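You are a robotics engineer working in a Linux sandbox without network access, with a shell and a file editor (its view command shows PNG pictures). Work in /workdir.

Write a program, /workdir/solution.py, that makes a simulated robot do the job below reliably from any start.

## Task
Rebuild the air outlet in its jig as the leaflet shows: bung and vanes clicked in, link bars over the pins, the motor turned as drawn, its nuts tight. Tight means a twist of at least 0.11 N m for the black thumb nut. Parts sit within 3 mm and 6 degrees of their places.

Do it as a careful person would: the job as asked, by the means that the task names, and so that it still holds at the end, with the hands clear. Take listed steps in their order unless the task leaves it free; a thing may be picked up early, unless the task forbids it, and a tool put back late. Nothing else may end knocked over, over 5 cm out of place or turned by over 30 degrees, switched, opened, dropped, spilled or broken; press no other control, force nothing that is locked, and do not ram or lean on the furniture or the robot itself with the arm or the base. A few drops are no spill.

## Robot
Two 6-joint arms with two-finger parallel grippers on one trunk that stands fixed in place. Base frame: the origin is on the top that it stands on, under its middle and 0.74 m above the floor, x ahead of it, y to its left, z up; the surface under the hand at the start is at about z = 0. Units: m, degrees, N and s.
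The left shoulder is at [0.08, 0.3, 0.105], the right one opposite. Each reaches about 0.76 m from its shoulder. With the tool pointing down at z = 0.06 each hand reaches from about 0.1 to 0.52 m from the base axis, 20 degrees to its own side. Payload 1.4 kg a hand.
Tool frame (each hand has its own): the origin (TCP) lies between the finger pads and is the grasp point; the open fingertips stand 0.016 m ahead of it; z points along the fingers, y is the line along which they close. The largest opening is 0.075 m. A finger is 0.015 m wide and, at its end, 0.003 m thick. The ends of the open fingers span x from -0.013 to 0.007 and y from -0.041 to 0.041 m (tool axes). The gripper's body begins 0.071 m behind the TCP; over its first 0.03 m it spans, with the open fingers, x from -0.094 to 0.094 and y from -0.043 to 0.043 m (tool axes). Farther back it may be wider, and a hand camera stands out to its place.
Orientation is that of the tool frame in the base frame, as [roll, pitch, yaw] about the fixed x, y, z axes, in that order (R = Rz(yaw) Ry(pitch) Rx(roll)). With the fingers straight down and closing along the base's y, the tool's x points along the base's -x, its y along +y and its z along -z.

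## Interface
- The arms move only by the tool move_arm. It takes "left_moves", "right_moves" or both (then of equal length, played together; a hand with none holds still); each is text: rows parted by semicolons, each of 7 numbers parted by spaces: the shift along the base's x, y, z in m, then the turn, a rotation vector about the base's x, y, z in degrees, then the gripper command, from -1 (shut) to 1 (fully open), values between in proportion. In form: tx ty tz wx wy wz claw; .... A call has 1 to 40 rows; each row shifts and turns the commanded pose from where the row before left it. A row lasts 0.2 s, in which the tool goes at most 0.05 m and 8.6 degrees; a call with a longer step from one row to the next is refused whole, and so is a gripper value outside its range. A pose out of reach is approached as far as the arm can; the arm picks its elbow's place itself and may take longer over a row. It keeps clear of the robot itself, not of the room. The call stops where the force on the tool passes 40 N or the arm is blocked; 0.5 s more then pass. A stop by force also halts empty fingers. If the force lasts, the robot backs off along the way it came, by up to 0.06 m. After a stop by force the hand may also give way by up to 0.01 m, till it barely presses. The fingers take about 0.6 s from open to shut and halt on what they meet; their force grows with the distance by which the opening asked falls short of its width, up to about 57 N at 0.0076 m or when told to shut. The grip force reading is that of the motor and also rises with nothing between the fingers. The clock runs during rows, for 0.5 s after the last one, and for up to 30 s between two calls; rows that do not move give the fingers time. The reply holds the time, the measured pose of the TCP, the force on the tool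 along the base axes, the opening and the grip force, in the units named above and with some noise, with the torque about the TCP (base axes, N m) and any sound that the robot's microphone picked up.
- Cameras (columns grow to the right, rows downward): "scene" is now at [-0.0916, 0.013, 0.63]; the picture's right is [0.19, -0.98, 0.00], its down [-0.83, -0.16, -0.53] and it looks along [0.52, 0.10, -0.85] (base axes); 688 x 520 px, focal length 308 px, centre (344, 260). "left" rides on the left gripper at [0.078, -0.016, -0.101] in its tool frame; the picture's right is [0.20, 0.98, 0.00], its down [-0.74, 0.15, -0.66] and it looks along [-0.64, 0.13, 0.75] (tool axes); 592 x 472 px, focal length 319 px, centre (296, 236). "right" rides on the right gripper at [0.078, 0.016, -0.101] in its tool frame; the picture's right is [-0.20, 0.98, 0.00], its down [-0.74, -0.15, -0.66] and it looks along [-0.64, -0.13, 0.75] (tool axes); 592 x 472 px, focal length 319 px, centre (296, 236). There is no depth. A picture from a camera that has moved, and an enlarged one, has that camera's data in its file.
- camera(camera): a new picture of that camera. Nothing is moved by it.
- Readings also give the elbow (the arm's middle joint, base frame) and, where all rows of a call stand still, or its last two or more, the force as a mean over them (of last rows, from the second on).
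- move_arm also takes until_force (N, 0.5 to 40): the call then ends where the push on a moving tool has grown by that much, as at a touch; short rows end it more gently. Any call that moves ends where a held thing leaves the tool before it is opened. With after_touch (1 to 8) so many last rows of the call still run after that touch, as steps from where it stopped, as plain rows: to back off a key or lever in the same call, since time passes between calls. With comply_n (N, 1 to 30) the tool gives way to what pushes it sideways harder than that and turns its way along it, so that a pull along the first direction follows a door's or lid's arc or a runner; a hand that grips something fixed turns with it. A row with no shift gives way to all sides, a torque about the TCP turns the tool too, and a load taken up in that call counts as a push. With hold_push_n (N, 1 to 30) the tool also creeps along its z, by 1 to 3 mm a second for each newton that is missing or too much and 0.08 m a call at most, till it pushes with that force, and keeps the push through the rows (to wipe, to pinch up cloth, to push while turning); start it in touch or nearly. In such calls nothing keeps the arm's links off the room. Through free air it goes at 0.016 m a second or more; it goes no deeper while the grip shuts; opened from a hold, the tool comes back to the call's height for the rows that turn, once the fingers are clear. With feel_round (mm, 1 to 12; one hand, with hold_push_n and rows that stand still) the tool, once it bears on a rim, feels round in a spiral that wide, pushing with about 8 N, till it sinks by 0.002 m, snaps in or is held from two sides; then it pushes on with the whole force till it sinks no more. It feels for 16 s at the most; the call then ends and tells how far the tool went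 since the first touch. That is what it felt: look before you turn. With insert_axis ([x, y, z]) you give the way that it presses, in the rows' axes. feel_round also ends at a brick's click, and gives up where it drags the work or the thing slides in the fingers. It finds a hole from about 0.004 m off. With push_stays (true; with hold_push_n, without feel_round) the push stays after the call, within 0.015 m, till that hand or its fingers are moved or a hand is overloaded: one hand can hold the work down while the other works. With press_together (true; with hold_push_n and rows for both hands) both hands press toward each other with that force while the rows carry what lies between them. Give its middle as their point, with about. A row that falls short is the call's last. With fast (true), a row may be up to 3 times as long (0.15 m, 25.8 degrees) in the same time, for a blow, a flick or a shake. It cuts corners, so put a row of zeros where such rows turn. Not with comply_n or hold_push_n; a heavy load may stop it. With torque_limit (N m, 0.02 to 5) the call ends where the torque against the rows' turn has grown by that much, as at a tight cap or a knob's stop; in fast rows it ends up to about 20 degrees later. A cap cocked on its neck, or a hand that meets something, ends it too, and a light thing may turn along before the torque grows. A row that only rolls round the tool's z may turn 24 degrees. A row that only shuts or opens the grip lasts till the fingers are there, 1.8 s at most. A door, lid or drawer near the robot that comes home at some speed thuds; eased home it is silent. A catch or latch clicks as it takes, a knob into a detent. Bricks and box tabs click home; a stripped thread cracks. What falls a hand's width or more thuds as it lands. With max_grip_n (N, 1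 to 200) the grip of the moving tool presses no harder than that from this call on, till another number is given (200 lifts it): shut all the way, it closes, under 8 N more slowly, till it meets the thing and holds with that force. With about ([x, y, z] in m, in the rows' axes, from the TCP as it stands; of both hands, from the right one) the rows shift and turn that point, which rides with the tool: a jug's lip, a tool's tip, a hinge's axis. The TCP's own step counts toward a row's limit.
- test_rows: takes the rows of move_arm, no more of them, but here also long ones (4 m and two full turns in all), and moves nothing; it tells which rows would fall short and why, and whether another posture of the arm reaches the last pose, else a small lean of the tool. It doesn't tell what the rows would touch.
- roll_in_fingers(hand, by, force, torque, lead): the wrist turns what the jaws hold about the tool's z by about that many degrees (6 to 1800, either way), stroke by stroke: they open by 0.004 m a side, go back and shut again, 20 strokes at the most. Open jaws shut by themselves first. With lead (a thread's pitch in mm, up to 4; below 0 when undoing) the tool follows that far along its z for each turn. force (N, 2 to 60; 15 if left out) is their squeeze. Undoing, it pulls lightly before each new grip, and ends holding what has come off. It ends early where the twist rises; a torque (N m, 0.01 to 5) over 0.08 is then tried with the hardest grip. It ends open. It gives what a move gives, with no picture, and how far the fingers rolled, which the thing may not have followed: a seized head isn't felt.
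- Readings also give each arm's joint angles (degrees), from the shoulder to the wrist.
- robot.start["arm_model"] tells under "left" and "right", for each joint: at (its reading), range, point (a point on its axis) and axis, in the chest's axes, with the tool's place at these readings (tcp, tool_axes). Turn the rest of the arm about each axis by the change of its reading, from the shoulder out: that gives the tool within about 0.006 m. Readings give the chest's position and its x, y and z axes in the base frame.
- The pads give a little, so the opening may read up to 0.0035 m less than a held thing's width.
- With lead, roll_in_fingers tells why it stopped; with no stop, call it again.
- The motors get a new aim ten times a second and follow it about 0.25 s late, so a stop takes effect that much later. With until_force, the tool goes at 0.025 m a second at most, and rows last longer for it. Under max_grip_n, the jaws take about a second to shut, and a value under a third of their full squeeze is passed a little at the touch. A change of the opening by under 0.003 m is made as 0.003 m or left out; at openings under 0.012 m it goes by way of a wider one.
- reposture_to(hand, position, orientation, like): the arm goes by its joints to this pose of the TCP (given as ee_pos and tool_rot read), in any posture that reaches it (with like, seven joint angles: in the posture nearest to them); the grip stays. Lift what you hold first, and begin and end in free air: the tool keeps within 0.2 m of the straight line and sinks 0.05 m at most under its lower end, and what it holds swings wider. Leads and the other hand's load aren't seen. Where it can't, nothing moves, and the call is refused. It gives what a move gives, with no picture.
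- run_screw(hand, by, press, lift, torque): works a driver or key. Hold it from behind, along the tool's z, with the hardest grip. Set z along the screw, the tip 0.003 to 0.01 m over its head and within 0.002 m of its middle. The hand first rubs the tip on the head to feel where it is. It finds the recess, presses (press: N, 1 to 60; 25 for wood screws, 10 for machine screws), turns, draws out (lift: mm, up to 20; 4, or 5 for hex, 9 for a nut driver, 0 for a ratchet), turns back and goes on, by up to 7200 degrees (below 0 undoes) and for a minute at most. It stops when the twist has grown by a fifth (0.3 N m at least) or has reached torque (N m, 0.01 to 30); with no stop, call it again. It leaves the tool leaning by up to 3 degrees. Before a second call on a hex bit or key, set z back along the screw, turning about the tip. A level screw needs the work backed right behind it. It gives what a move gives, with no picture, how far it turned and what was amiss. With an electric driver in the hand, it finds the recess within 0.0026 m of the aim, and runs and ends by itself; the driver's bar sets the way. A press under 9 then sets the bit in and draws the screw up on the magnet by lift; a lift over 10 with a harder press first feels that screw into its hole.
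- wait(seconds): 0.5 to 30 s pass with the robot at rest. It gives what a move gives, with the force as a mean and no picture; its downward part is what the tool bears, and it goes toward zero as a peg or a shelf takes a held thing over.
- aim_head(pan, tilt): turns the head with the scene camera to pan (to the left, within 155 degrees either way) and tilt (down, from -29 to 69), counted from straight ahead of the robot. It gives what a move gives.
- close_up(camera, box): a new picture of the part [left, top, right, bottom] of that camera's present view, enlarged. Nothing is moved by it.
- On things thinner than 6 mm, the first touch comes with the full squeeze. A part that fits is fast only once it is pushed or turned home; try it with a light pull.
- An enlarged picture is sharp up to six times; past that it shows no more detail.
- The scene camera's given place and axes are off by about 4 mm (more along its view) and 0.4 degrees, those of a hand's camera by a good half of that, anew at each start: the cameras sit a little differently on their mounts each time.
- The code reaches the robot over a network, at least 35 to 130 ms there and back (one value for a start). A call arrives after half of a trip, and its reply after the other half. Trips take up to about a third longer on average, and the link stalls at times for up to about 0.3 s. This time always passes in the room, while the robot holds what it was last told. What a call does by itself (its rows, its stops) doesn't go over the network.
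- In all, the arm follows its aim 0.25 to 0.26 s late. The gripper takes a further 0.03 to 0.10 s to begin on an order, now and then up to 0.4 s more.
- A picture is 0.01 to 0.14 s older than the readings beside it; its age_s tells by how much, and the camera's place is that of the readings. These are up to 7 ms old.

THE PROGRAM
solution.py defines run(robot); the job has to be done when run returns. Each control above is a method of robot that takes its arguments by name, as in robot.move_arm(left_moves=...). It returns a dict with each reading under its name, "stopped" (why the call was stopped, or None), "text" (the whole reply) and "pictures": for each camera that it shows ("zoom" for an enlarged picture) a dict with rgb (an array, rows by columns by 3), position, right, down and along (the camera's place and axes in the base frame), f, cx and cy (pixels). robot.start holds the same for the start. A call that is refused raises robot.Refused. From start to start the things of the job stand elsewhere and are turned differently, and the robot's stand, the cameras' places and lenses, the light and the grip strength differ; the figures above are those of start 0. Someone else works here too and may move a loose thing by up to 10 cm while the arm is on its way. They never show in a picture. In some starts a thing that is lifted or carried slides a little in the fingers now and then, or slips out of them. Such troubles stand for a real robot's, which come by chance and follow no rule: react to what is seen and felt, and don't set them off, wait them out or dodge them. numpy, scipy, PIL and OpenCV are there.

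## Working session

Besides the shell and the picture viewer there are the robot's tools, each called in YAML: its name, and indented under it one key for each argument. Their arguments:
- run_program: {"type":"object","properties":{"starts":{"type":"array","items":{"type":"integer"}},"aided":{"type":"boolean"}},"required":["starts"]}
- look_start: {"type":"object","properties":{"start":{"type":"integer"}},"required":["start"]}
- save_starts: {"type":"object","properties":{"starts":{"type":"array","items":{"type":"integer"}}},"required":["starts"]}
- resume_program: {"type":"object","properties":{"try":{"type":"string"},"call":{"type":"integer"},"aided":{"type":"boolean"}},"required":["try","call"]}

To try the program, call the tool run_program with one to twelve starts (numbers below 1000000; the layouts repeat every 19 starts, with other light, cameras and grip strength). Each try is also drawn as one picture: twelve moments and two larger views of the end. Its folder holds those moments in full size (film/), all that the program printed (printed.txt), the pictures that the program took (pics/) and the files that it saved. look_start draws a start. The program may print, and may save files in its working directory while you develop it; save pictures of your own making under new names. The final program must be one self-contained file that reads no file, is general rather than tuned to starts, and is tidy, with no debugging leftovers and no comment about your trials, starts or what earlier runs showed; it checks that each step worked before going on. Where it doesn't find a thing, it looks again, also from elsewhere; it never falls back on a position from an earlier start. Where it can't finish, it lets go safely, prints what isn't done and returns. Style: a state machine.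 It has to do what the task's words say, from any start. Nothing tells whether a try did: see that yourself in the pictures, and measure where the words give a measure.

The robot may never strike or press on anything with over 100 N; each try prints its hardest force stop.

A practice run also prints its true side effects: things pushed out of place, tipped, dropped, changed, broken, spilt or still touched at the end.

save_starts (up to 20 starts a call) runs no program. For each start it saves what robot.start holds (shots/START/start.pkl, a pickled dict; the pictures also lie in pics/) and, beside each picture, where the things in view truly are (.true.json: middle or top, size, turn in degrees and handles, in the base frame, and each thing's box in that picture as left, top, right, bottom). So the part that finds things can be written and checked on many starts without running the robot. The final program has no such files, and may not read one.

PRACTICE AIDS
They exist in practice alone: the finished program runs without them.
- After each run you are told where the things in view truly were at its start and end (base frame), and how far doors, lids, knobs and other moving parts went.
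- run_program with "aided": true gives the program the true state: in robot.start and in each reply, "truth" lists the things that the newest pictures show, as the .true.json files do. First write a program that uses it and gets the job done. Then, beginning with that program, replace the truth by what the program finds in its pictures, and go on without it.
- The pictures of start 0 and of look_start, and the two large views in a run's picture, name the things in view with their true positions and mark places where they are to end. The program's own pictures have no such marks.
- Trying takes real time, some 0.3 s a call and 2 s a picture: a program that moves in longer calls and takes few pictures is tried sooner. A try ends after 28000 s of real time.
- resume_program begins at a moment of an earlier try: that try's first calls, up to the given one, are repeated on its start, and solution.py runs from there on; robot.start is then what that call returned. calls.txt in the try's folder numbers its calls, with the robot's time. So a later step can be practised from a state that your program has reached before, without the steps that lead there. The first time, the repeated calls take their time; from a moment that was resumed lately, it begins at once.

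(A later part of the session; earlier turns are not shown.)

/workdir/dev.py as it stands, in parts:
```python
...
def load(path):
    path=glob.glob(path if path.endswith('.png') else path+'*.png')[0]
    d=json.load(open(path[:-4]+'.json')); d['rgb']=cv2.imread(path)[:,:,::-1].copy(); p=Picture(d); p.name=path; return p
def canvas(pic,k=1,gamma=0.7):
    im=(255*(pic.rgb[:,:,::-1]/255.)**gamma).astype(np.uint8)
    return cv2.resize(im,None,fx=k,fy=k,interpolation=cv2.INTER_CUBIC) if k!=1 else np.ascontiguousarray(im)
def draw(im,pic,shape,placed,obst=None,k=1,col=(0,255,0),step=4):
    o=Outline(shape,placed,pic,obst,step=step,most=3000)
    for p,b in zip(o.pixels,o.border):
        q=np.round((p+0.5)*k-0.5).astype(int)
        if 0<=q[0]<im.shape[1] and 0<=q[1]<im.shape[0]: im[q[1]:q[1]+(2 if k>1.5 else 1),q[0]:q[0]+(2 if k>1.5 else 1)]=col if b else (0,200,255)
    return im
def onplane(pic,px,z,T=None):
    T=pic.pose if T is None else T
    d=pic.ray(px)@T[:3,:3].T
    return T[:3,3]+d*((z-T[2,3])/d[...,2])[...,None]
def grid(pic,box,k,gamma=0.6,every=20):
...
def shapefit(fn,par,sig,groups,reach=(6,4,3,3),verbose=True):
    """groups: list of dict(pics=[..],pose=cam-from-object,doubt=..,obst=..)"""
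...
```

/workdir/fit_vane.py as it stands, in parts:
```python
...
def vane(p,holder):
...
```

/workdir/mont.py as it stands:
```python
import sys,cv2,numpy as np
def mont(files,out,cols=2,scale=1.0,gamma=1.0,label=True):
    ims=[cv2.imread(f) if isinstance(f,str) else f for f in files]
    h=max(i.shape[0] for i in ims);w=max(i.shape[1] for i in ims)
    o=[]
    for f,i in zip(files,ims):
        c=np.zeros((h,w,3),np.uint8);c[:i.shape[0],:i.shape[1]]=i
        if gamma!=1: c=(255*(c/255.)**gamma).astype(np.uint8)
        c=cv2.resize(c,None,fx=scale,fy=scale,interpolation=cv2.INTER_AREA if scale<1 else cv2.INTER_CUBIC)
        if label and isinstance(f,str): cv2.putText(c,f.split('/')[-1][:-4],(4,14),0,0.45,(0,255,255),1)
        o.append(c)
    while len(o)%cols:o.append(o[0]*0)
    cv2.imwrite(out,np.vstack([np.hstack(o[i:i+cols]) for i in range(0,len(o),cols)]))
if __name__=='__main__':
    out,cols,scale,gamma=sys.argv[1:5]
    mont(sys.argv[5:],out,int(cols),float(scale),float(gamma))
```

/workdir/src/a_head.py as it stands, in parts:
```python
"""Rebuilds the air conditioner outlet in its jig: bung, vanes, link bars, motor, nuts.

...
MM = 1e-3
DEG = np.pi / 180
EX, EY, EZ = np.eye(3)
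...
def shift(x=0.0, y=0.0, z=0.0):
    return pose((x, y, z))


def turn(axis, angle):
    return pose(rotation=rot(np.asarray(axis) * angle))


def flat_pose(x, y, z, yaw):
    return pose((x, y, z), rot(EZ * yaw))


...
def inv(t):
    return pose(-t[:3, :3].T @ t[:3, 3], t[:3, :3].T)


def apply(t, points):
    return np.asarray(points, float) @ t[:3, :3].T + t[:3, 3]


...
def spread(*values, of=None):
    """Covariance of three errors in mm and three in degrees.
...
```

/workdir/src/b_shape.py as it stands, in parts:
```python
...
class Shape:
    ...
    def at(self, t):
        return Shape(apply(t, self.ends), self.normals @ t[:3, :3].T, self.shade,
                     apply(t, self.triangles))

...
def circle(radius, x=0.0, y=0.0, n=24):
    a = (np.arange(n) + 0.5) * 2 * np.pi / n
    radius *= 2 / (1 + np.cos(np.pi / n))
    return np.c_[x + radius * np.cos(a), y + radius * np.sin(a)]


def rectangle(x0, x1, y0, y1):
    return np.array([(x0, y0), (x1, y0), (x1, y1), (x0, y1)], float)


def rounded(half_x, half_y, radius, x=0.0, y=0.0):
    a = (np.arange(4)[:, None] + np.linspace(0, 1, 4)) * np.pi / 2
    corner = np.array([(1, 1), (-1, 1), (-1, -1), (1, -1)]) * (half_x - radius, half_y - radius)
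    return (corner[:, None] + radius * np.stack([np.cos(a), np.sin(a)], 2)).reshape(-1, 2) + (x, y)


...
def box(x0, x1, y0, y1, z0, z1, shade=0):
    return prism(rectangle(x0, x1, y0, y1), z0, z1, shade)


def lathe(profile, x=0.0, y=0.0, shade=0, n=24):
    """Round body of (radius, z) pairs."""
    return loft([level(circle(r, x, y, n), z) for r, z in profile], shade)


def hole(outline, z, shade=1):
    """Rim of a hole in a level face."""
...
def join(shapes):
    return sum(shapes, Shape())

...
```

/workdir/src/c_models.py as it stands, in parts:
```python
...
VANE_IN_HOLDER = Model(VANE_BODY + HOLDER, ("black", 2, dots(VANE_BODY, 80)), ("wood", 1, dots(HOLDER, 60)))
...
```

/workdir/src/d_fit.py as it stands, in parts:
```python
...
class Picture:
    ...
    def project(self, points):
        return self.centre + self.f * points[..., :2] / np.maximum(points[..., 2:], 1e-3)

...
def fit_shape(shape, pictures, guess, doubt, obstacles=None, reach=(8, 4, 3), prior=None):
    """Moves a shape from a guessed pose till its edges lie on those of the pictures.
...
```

View /workdir/tmp/m.png

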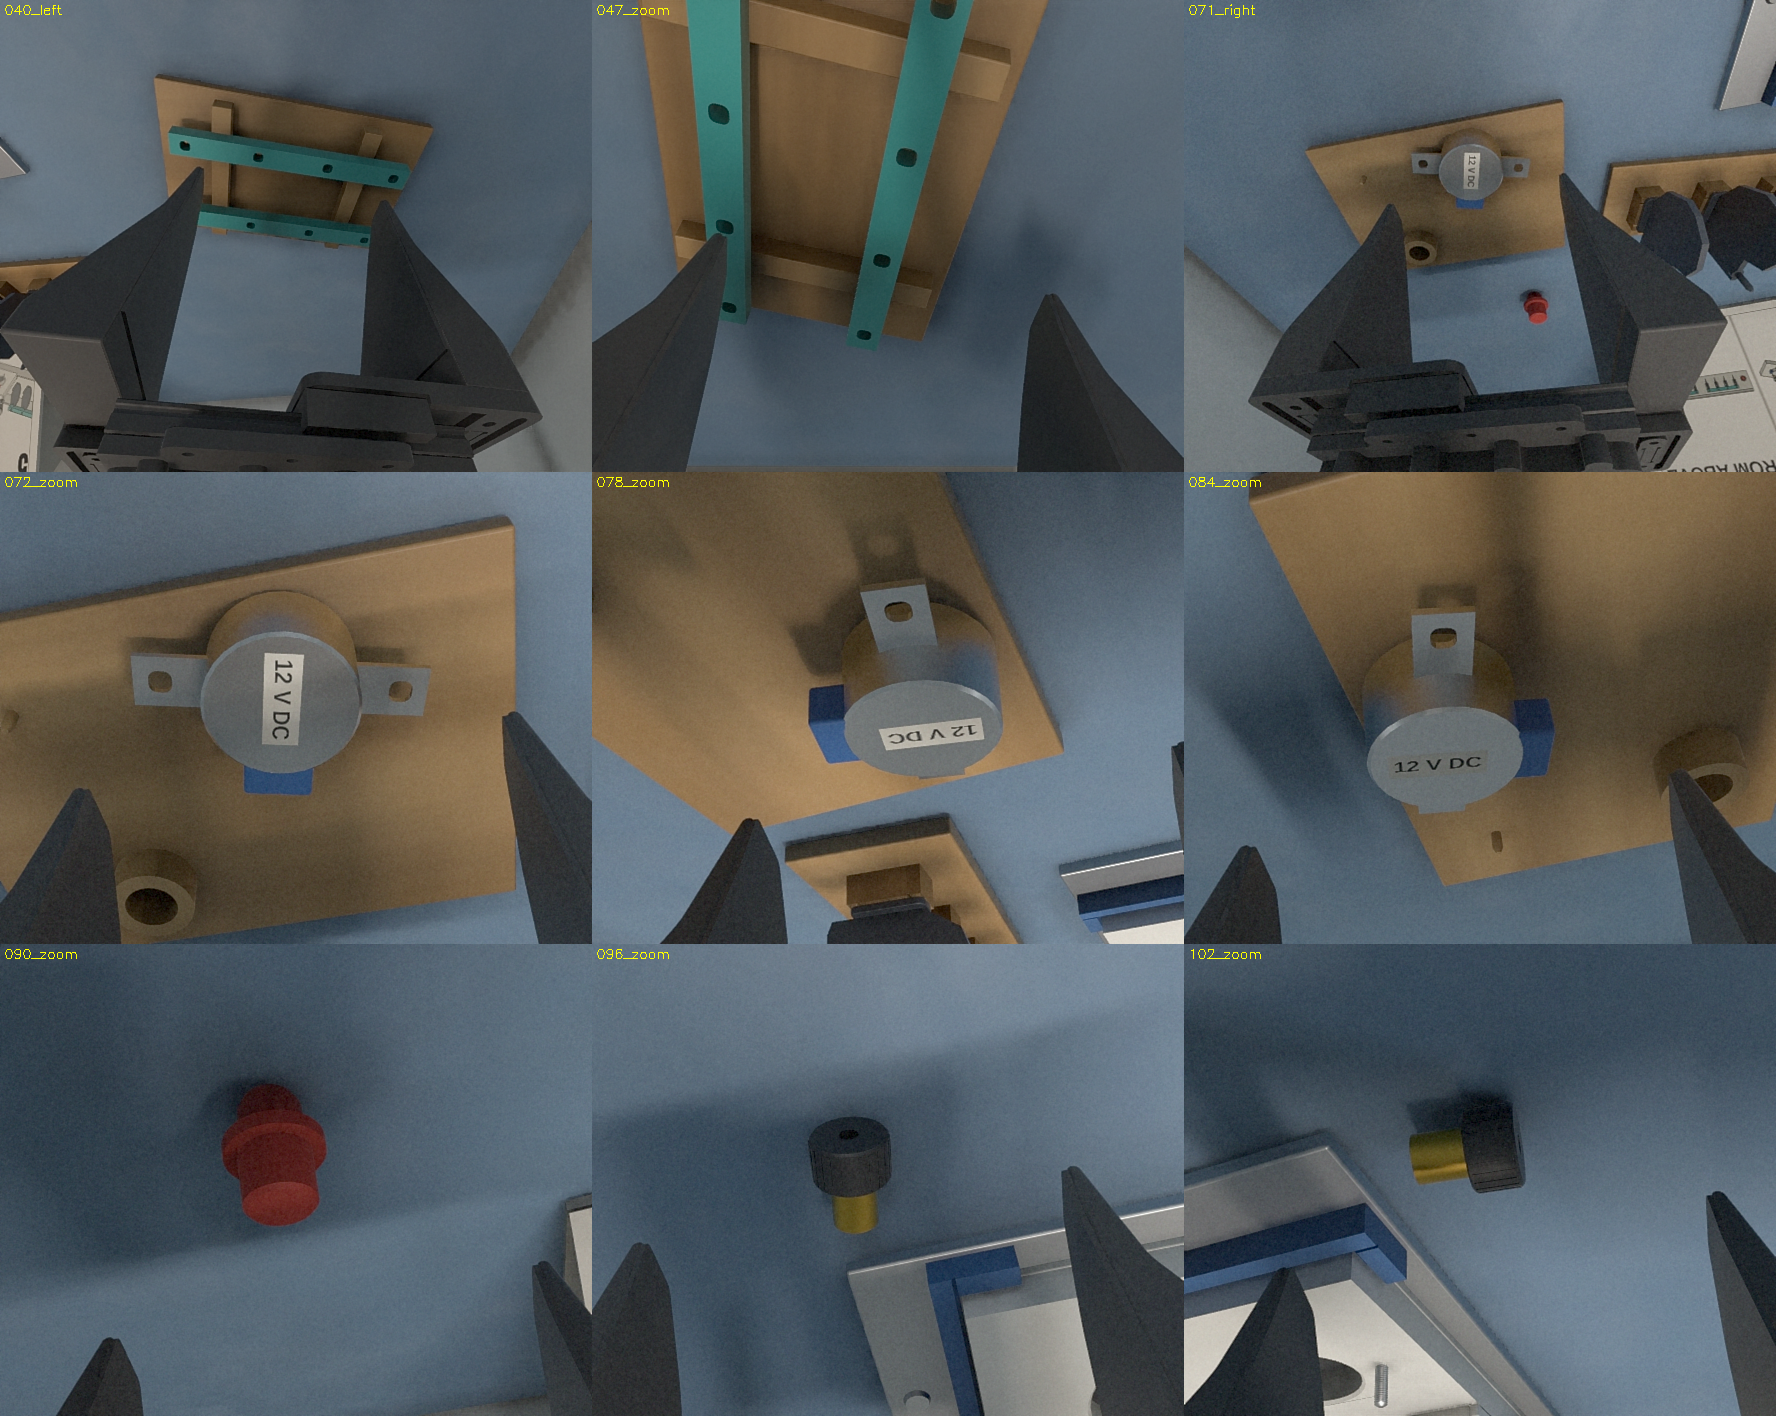

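```bash
cd /workdir; cat > fit_boards.py <<'E'
from dev import *
o=pickle.load(open('tmp/parts.pkl','rb'))
R='runs/005_start0/pics/%03d'
ims=[]
def show(fn,par,gs,k=1):
    for g in gs:
        p=g['pics'][0]; ims.append(draw(canvas(p,k,.55),p,fn(par,*g.get('arg',())),g['pose'],g.get('obst'),step=3,k=k,col=(0,0,255)))
BAR=box(-6,6,-65,65,0,8)+join(hole(rounded(2.7,2.7,2,0,k*38),8) for k in(-1.5,-.5,.5,1.5))
def lb(p):
    s=box(-p['x'],p['x'],-p['y'],p['y'],0,p['h'])
    for k in(-1,1): s+=box(-p['rx'],p['rx'],k*p['ry']-p['rw'],k*p['ry']+p['rw'],p['h'],17)+BAR.at(shift(k*p['bx']*MM,0,.017))
    return s
D=spread(5,5,5,3,3,3); gs=[]
for g,n in zip(o['b'][1],(41,47)):
    p=load(R%n); best=None
    for sx in(-1,1):
        f=fit_shape(lb(dict(x=50,y=75,h=8,rx=45,ry=40,rw=5,bx=25)),[p],g['pose']@shift(sx*.025,0,-.017),D,reach=(20,12,8,4))
        if best is None or f.support>best.support: best=f
    gs.append(dict(pics=[p,load(R%(n-1))],pose=best.pose,doubt=D))
par=shapefit(lb,dict(x=50,y=75,h=8,rx=45,ry=40,rw=5,bx=25),{'*':2,'x':.1,'y':.1},gs,reach=(14,10,8,6,4,3)); show(lb,par,gs)
def motor(p):
    s=lathe([(p['r'],0),(p['r'],p['h']-.6),(p['r']-.6,p['h'])],n=36)+hole(rectangle(-p['lx'],p['lx'],-p['ly'],p['ly']),p['h'],-1)
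    for k in(-1,1):
        s+=box(*sorted((k*p['r']*.92,k*33)),-p['ew'],p['ew'],p['e0'],p['e1'])+hole(rounded(2.65,2.65,2,k*27),p['e1'],0.5)
    s+=box(-p['pw'],p['pw'],-p['py'],-p['r']*.85,p['p0'],p['p1'])
    return s
def mb(p):
    s=box(-55,55,-75,75,0,8)+lathe([(p['R'],8),(p['R'],20)],p['rx'],p['ry'])+hole(circle(p['r'],p['rx'],p['ry']),20)
    s+=lathe([(1.5,8),(1.5,p['pz'])],p['px'],p['py'],n=8)
    return s
def both(p): return mb(p)+motor({**{k[1:]:v for k,v in p.items() if k[0]=='m'}}).at(flat_pose(p['X']*MM,p['Y']*MM,.008,p['W']*DEG))
mp=dict(r=17.4,h=22,ew=6.1,e0=10,e1=12,pw=7.9,py=23.4,p0=12,p1=21,lx=4.5,ly=11)
import json
for t in json.load(open('shots/0/pics/000_scene.true.json'))['things']:
    if 'motor' in t['name']: print(t)
P=dict(R=12,r=7.3,rx=30,ry=-35,px=-15,py=-55,pz=14); MT=flat_pose(.371,-.34,.008,76*DEG)@shift(0,.0035,0)
gs=[dict(pics=[load(R%n),load(R%(n-1))],pose=g['pose'],doubt=D) for g,n in zip(o['m'][1],(72,78,84))]
mp=shapefit(motor,mp,{'*':1,'h':.1},gs,reach=(8,6,4,3,3))
for g in gs:
    W=MT@inv(g['pose']); p=g['pics'][0]
    if '072' in p.name: print('corners',onplane(p,np.array([(513,55),(514,417)]),.008,W),'ring',onplane(p,np.array([(151,433)]),.02,W),'peg',onplane(p,np.array([(10,243)]),.008,W))
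    if '084' in p.name: print('corners',onplane(p,np.array([(262,411),(67,30),(580,345)]),.008,W),'ring',onplane(p,np.array([(526,314)]),.02,W),'peg',onplane(p,np.array([(312,362)]),.008,W),onplane(p,np.array([(313,378)]),.014,W))
show(motor,mp,gs)
def vb(p):
    return box(p['x0'],p['x1'],-p['y'],p['y'],0,8)+join(VANE_IN_HOLDER.shape.at(shift(0,(k-1.5)*p['pitch']*MM,.02)) for k in range(4))
gs=[]
for g,n in zip(pickle.load(open('tmp/vane.pkl','rb'))[1][:3],(23,35,29)):
    gs.append(dict(pics=[load(R%n),load(R%(n-1))],pose=g['pose']@shift(0,.06 if n==23 else -.06,-.02),doubt=D))
par=shapefit(vb,dict(x0=-30,x1=30,y=85,pitch=40),{'*':3},gs,reach=(14,10,8,6,4,3)); 
for g in gs: g['pics']=g['pics'][::-1]
show(vb,par,gs)
mont(ims,'tmp/a.png',4,.8)
E
python3 fit_boards.py
```

```text
rms 0.55 inl 0.48 x=49.85(0.06) y=74.99(0.08) h=7.43(0.09) rx=44.80(0.10) ry=40.00(0.05) rw=4.82(0.03) bx=24.95(0.04)
{'name': 'swing motor', 'centre': [0.371, -0.34, 0.019], 'size': [0.041, 0.066, 0.022], 'yaw': -14.0, 'tilt': 0, 'foot_top_z': [0.008, 0.03], 'box': [515, 245, 546, 265]}
{'name': 'motor board', 'centre': [0.402, -0.36, 0.01], 'size': [0.15, 0.11, 0.02], 'yaw': -90.0, 'tilt': 0, 'foot_top_z': [0.0, 0.02], 'box': [500, 227, 572, 275]}
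rms 0.5 inl 0.55 r=17.43(0.04) h=21.93(0.08) ew=6.08(0.03) e0=12.37(0.12) e1=12.40(0.10) pw=7.87(0.09) py=23.24(0.09) p0=12.30(0.18) p1=21.41(0.13) lx=4.04(0.06) ly=9.13(0.12)
corners [[ 0.35 -0.28  0.01]
 [ 0.46 -0.29  0.01]] ring [[ 0.43 -0.39  0.02]] peg [[ 0.37 -0.41  0.01]]
corners [[ 0.35 -0.43  0.01]
 [ 0.35 -0.28  0.01]
 [ 0.45 -0.43  0.01]] ring [[ 0.43 -0.39  0.02]] peg [[ 0.37 -0.41  0.01]] [[ 0.37 -0.41  0.01]]
rms 0.65 inl 0.55 x0=-30.02(0.06) x1=29.71(0.09) y=85.37(0.09) pitch=40.31(0.04)
```

View /workdir/tmp/a.png

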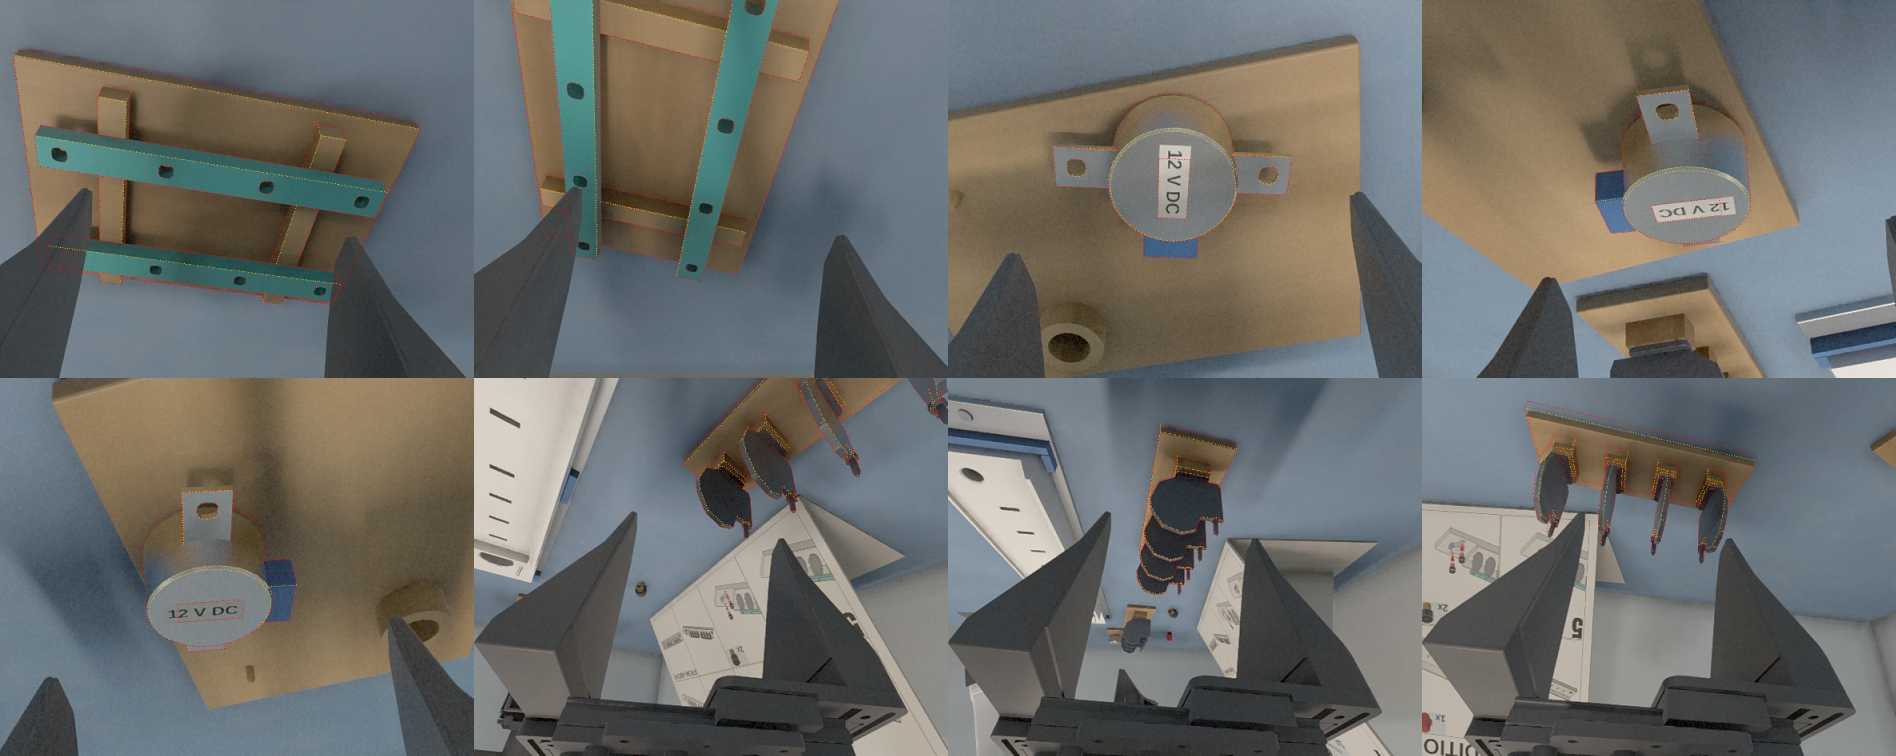

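```bash
cd /workdir; ls runs/003_start*/pics runs/002_start12/pics runs/004_start12/pics | tr '\n' ' ' | cut -c1-900; python3 - <<'E'
from dev import *
ims=[]
for s in range(19):
  for cam in('right','scene'):
    p=load('shots/%d/pics/000_%s.png'%(s,cam)); T=json.load(open('shots/%d/pics/000_%s.true.json'%(s,cam)))['things']
    for t in T:
        if t['name']=='motor board' and 'box' in t and cam=='right':
            B=flat_pose(*t['centre'][:2],0.008,(t['yaw']+90)*DEG)
            g=np.stack(np.meshgrid(np.linspace(.1,-.1,300),np.linspace(.08,-.08,240)),-1)[...,::-1]
            P=apply(inv(p.pose)@B,np.dstack([g,0*g[...,0]]))
            im=cv2.remap(canvas(p,1,.6),p.project(P).astype(np.float32),None,cv2.INTER_CUBIC); cv2.putText(im,str(s),(4,14),0,.5,(0,255,255)); ims.append(im)
mont(ims,'tmp/a.png',5,1)
E
```

```text
runs/002_start12/pics: 000_left.json 000_left.png 000_right.json 000_right.png 000_scene.json 000_scene.png 001_zoom.json 001_zoom.png 002_zoom.json 002_zoom.png 003_zoom.json 003_zoom.png 004_zoom.json 004_zoom.png 005_zoom.json 005_zoom.png 006_zoom.json 006_zoom.png 007_zoom.json 007_zoom.png 008_zoom.json 008_zoom.png 009_zoom.json 009_zoom.png 010_zoom.json 010_zoom.png 011_zoom.json 011_zoom.png 012_zoom.json 012_zoom.png  runs/003_start0/pics: 000_left.json 000_left.png 000_right.json 000_right.png 000_scene.json 000_scene.png 001_zoom.json 001_zoom.png  runs/003_start1/pics: 000_left.json 000_left.png 000_right.json 000_right.png 000_scene.json 000_scene.png 001_zoom.json 001_zoom.png  runs/003_start2/pics: 000_left.json 000_left.png 000_right.json 000_right.png 000_scene.json 000_scene.png 001_zoom.json 001_zoom.png  runs/003_start3/pics: 000_left.json 000_left.png 000_right.jso
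```

View /workdir/tmp/a.png

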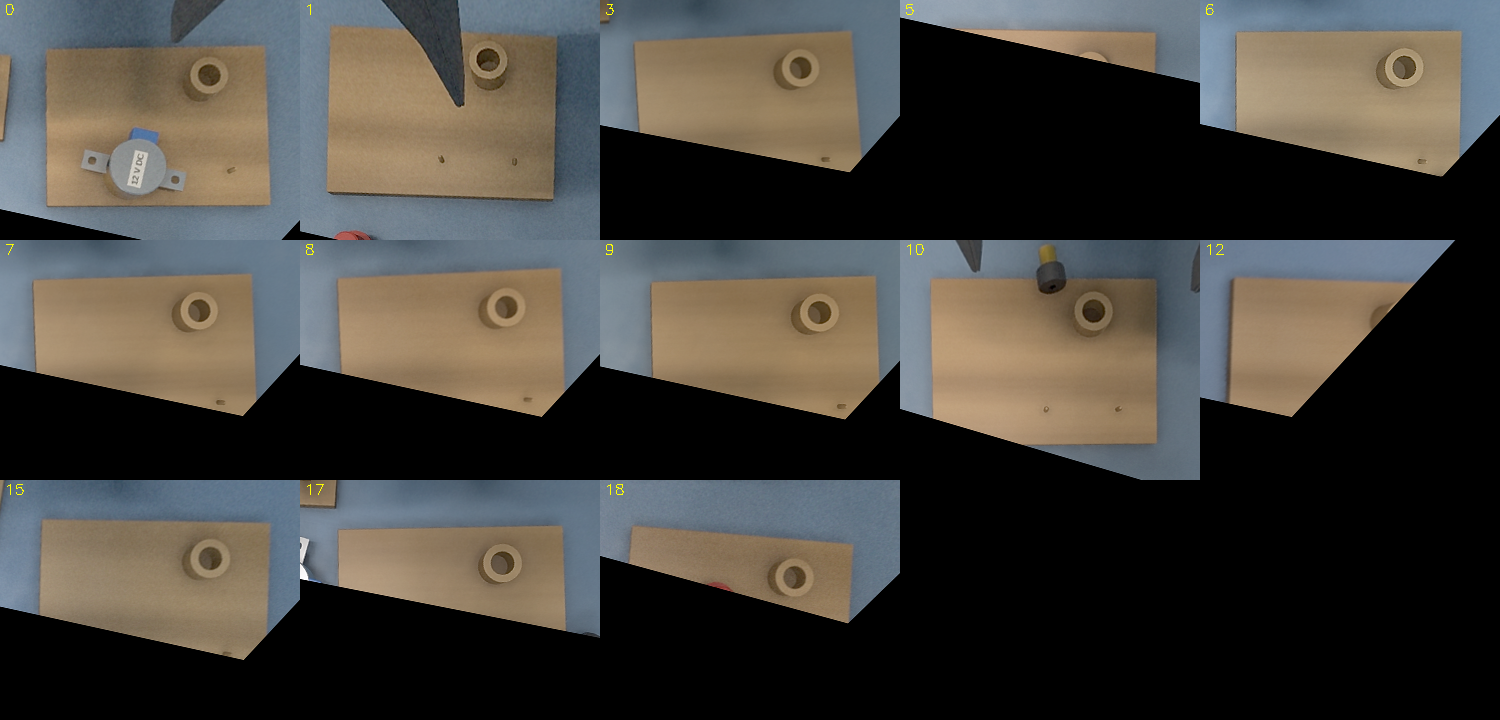

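```bash
cd /workdir; python3 - <<'E'
from dev import *
p=load('shots/2/pics/000_scene.png')
# leaflet corners in start 2 scene picture (read from montage)
cv2.imwrite('tmp/m.png',grid(p,(220,40,470,240),4,0.8))
ims=[]
for s in range(19):
    p=load('shots/%d/pics/000_scene.png'%s)
    g=np.stack(np.meshgrid(np.linspace(.65,-.8,363),np.linspace(.75,-.05,200)),-1)[...,::-1]
    P=apply(inv(p.pose),np.dstack([g,0*g[...,0]]))
    im=cv2.remap(canvas(p,1,.8),p.project(P).astype(np.float32),None,cv2.INTER_CUBIC); cv2.putText(im,str(s),(4,14),0,.5,(0,255,255))
    seen={}
    for cam in('scene','left','right'):
        for t in json.load(open('shots/%d/pics/000_%s.true.json'%(s,cam)))['things']: seen[t['name'],tuple(t['centre'])]=t
    px=lambda x,y:(int((.65-y)*250),int((.75-x)*250))
    for (n,c),t in seen.items():
        col={'swing motor':(255,0,0),'black thumb nut':(0,255,255),'drain bung':(0,0,255),'link bar':(0,255,0),'air vane':(0,0,0)}.get(n)
        if col: cv2.circle(im,px(*c[:2]),2 if n=='air vane' else 4,col,-1)
    for y in(.3,-.3): cv2.circle(im,px(.06,y),int(.45*250),(255,255,255),1); cv2.circle(im,px(.06,y),3,(255,255,255),-1)
    ims.append(im)
mont(ims,'tmp/a.png',5,1)
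E
```

```text
(no output)
```

View /workdir/tmp/a.png

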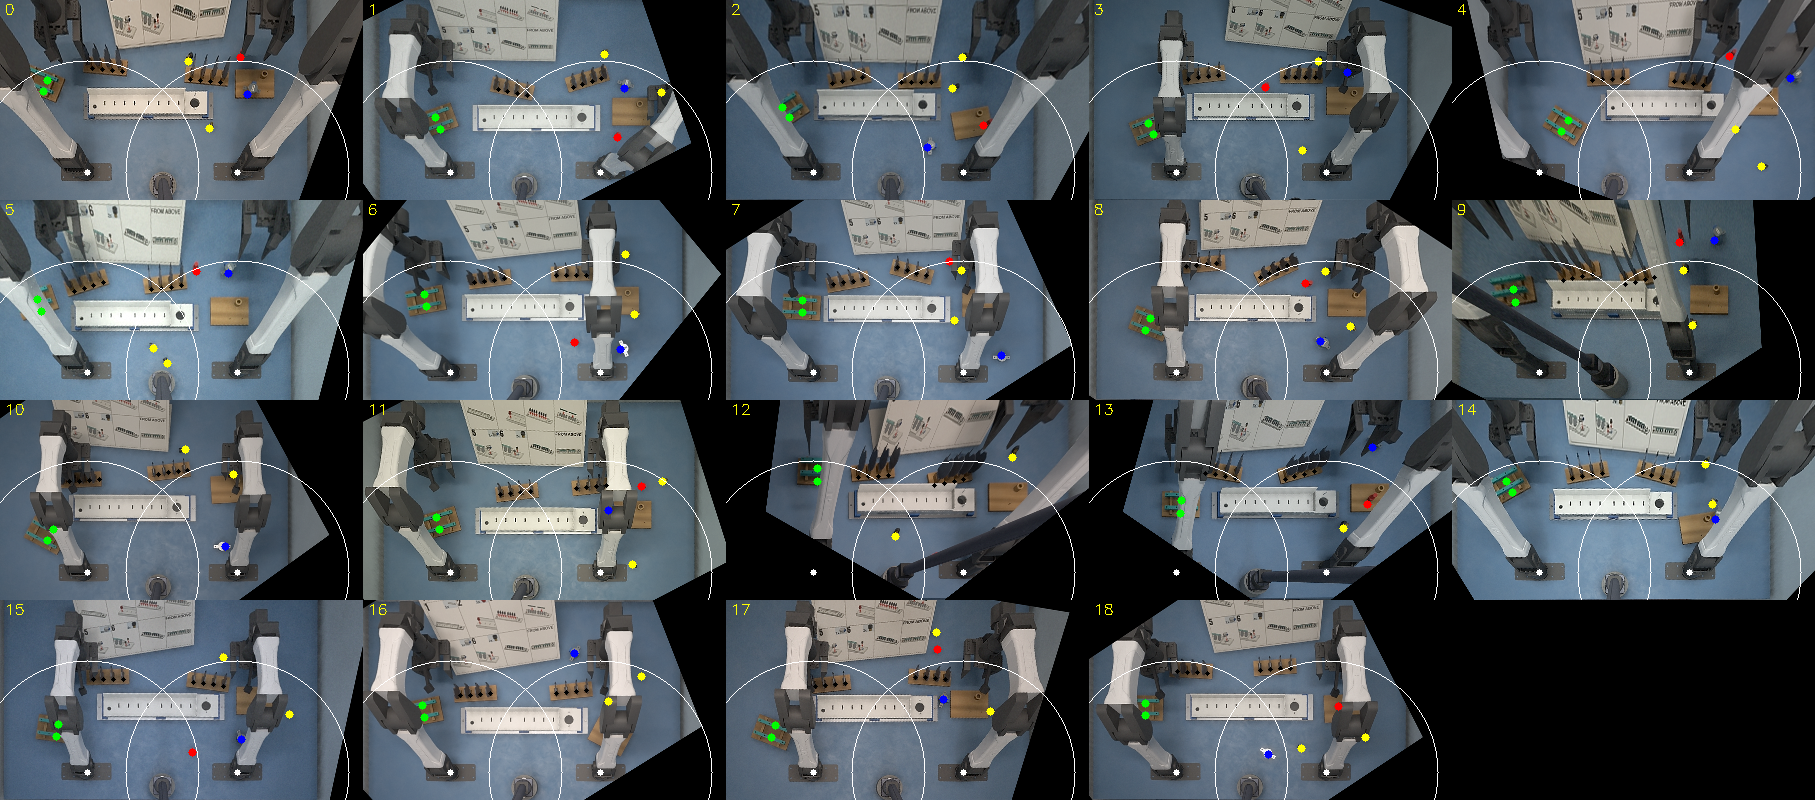

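View /workdir/tmp/m.png

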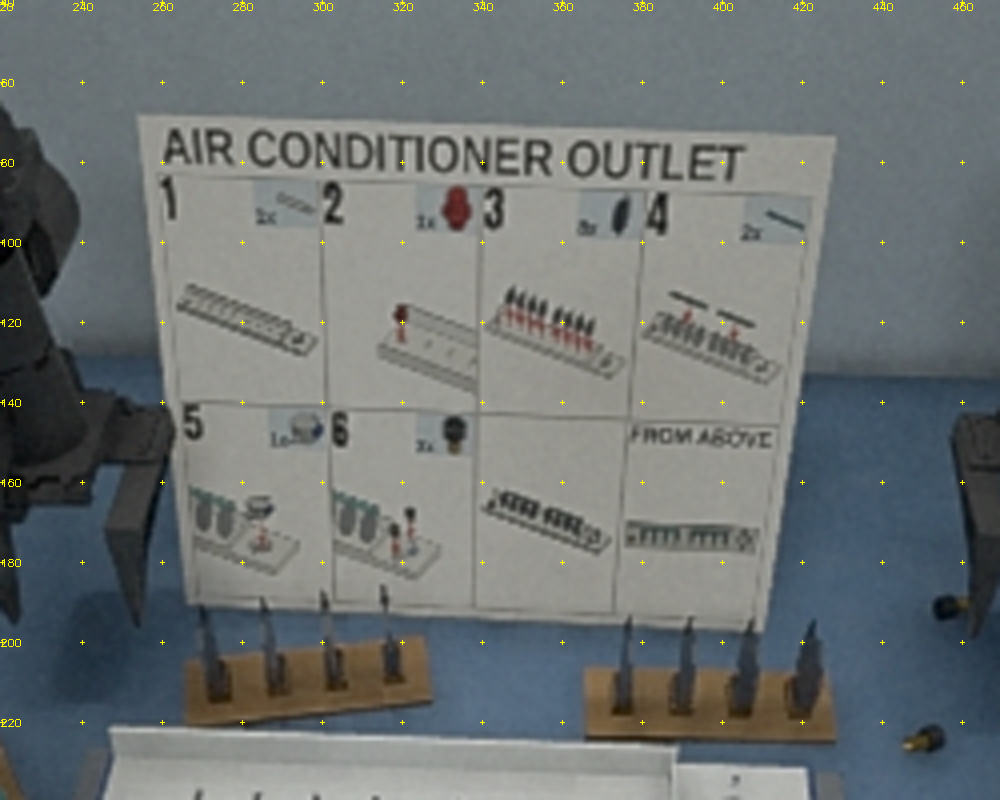

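```bash
cd /workdir; python3 - <<'E'
from dev import *
from scipy.optimize import least_squares
p=load('shots/2/pics/000_scene.png')
px=np.array([(266,190),(410.5,197),(254,68),(428,73.5)])
def pts(v):
    x,y,yaw,w,h,lean=v
    return apply(flat_pose(x,y,0,yaw)@turn(EY,lean),[(0,w/2,0),(0,-w/2,0),(0,w/2,h),(0,-w/2,h)])
r=least_squares(lambda v:(p.project(apply(inv(p.pose),pts(v)))-px).ravel(),[.5,0,0,.4,.3,.4]); print(r.x.round(3)*1000,r.x[5]/DEG,r.fun)
p=load('runs/003_start2/pics/001'); 
cv2.imwrite('tmp/m.png',grid(p,(0,0,688,520),2,0.8,40))
print(json.load(open('runs/003_start2/pics/001_zoom.json')))
E
```

```text
[505.  45. -20. 425. 302. 541.] 31.007486902759442 [-0.1   0.18 -0.15 -0.19  0.08 -0.07  0.13  0.08]
{'position': [-0.092, 0.0028, 0.6283], 'right': [0.042, -0.9991, 0.0], 'down': [-0.8592, -0.0361, -0.5103], 'along': [0.5099, 0.0214, -0.86], 'f': 1740.4, 'cx': 621.6, 'cy': 791.1, 'age_s': 0.074}
```

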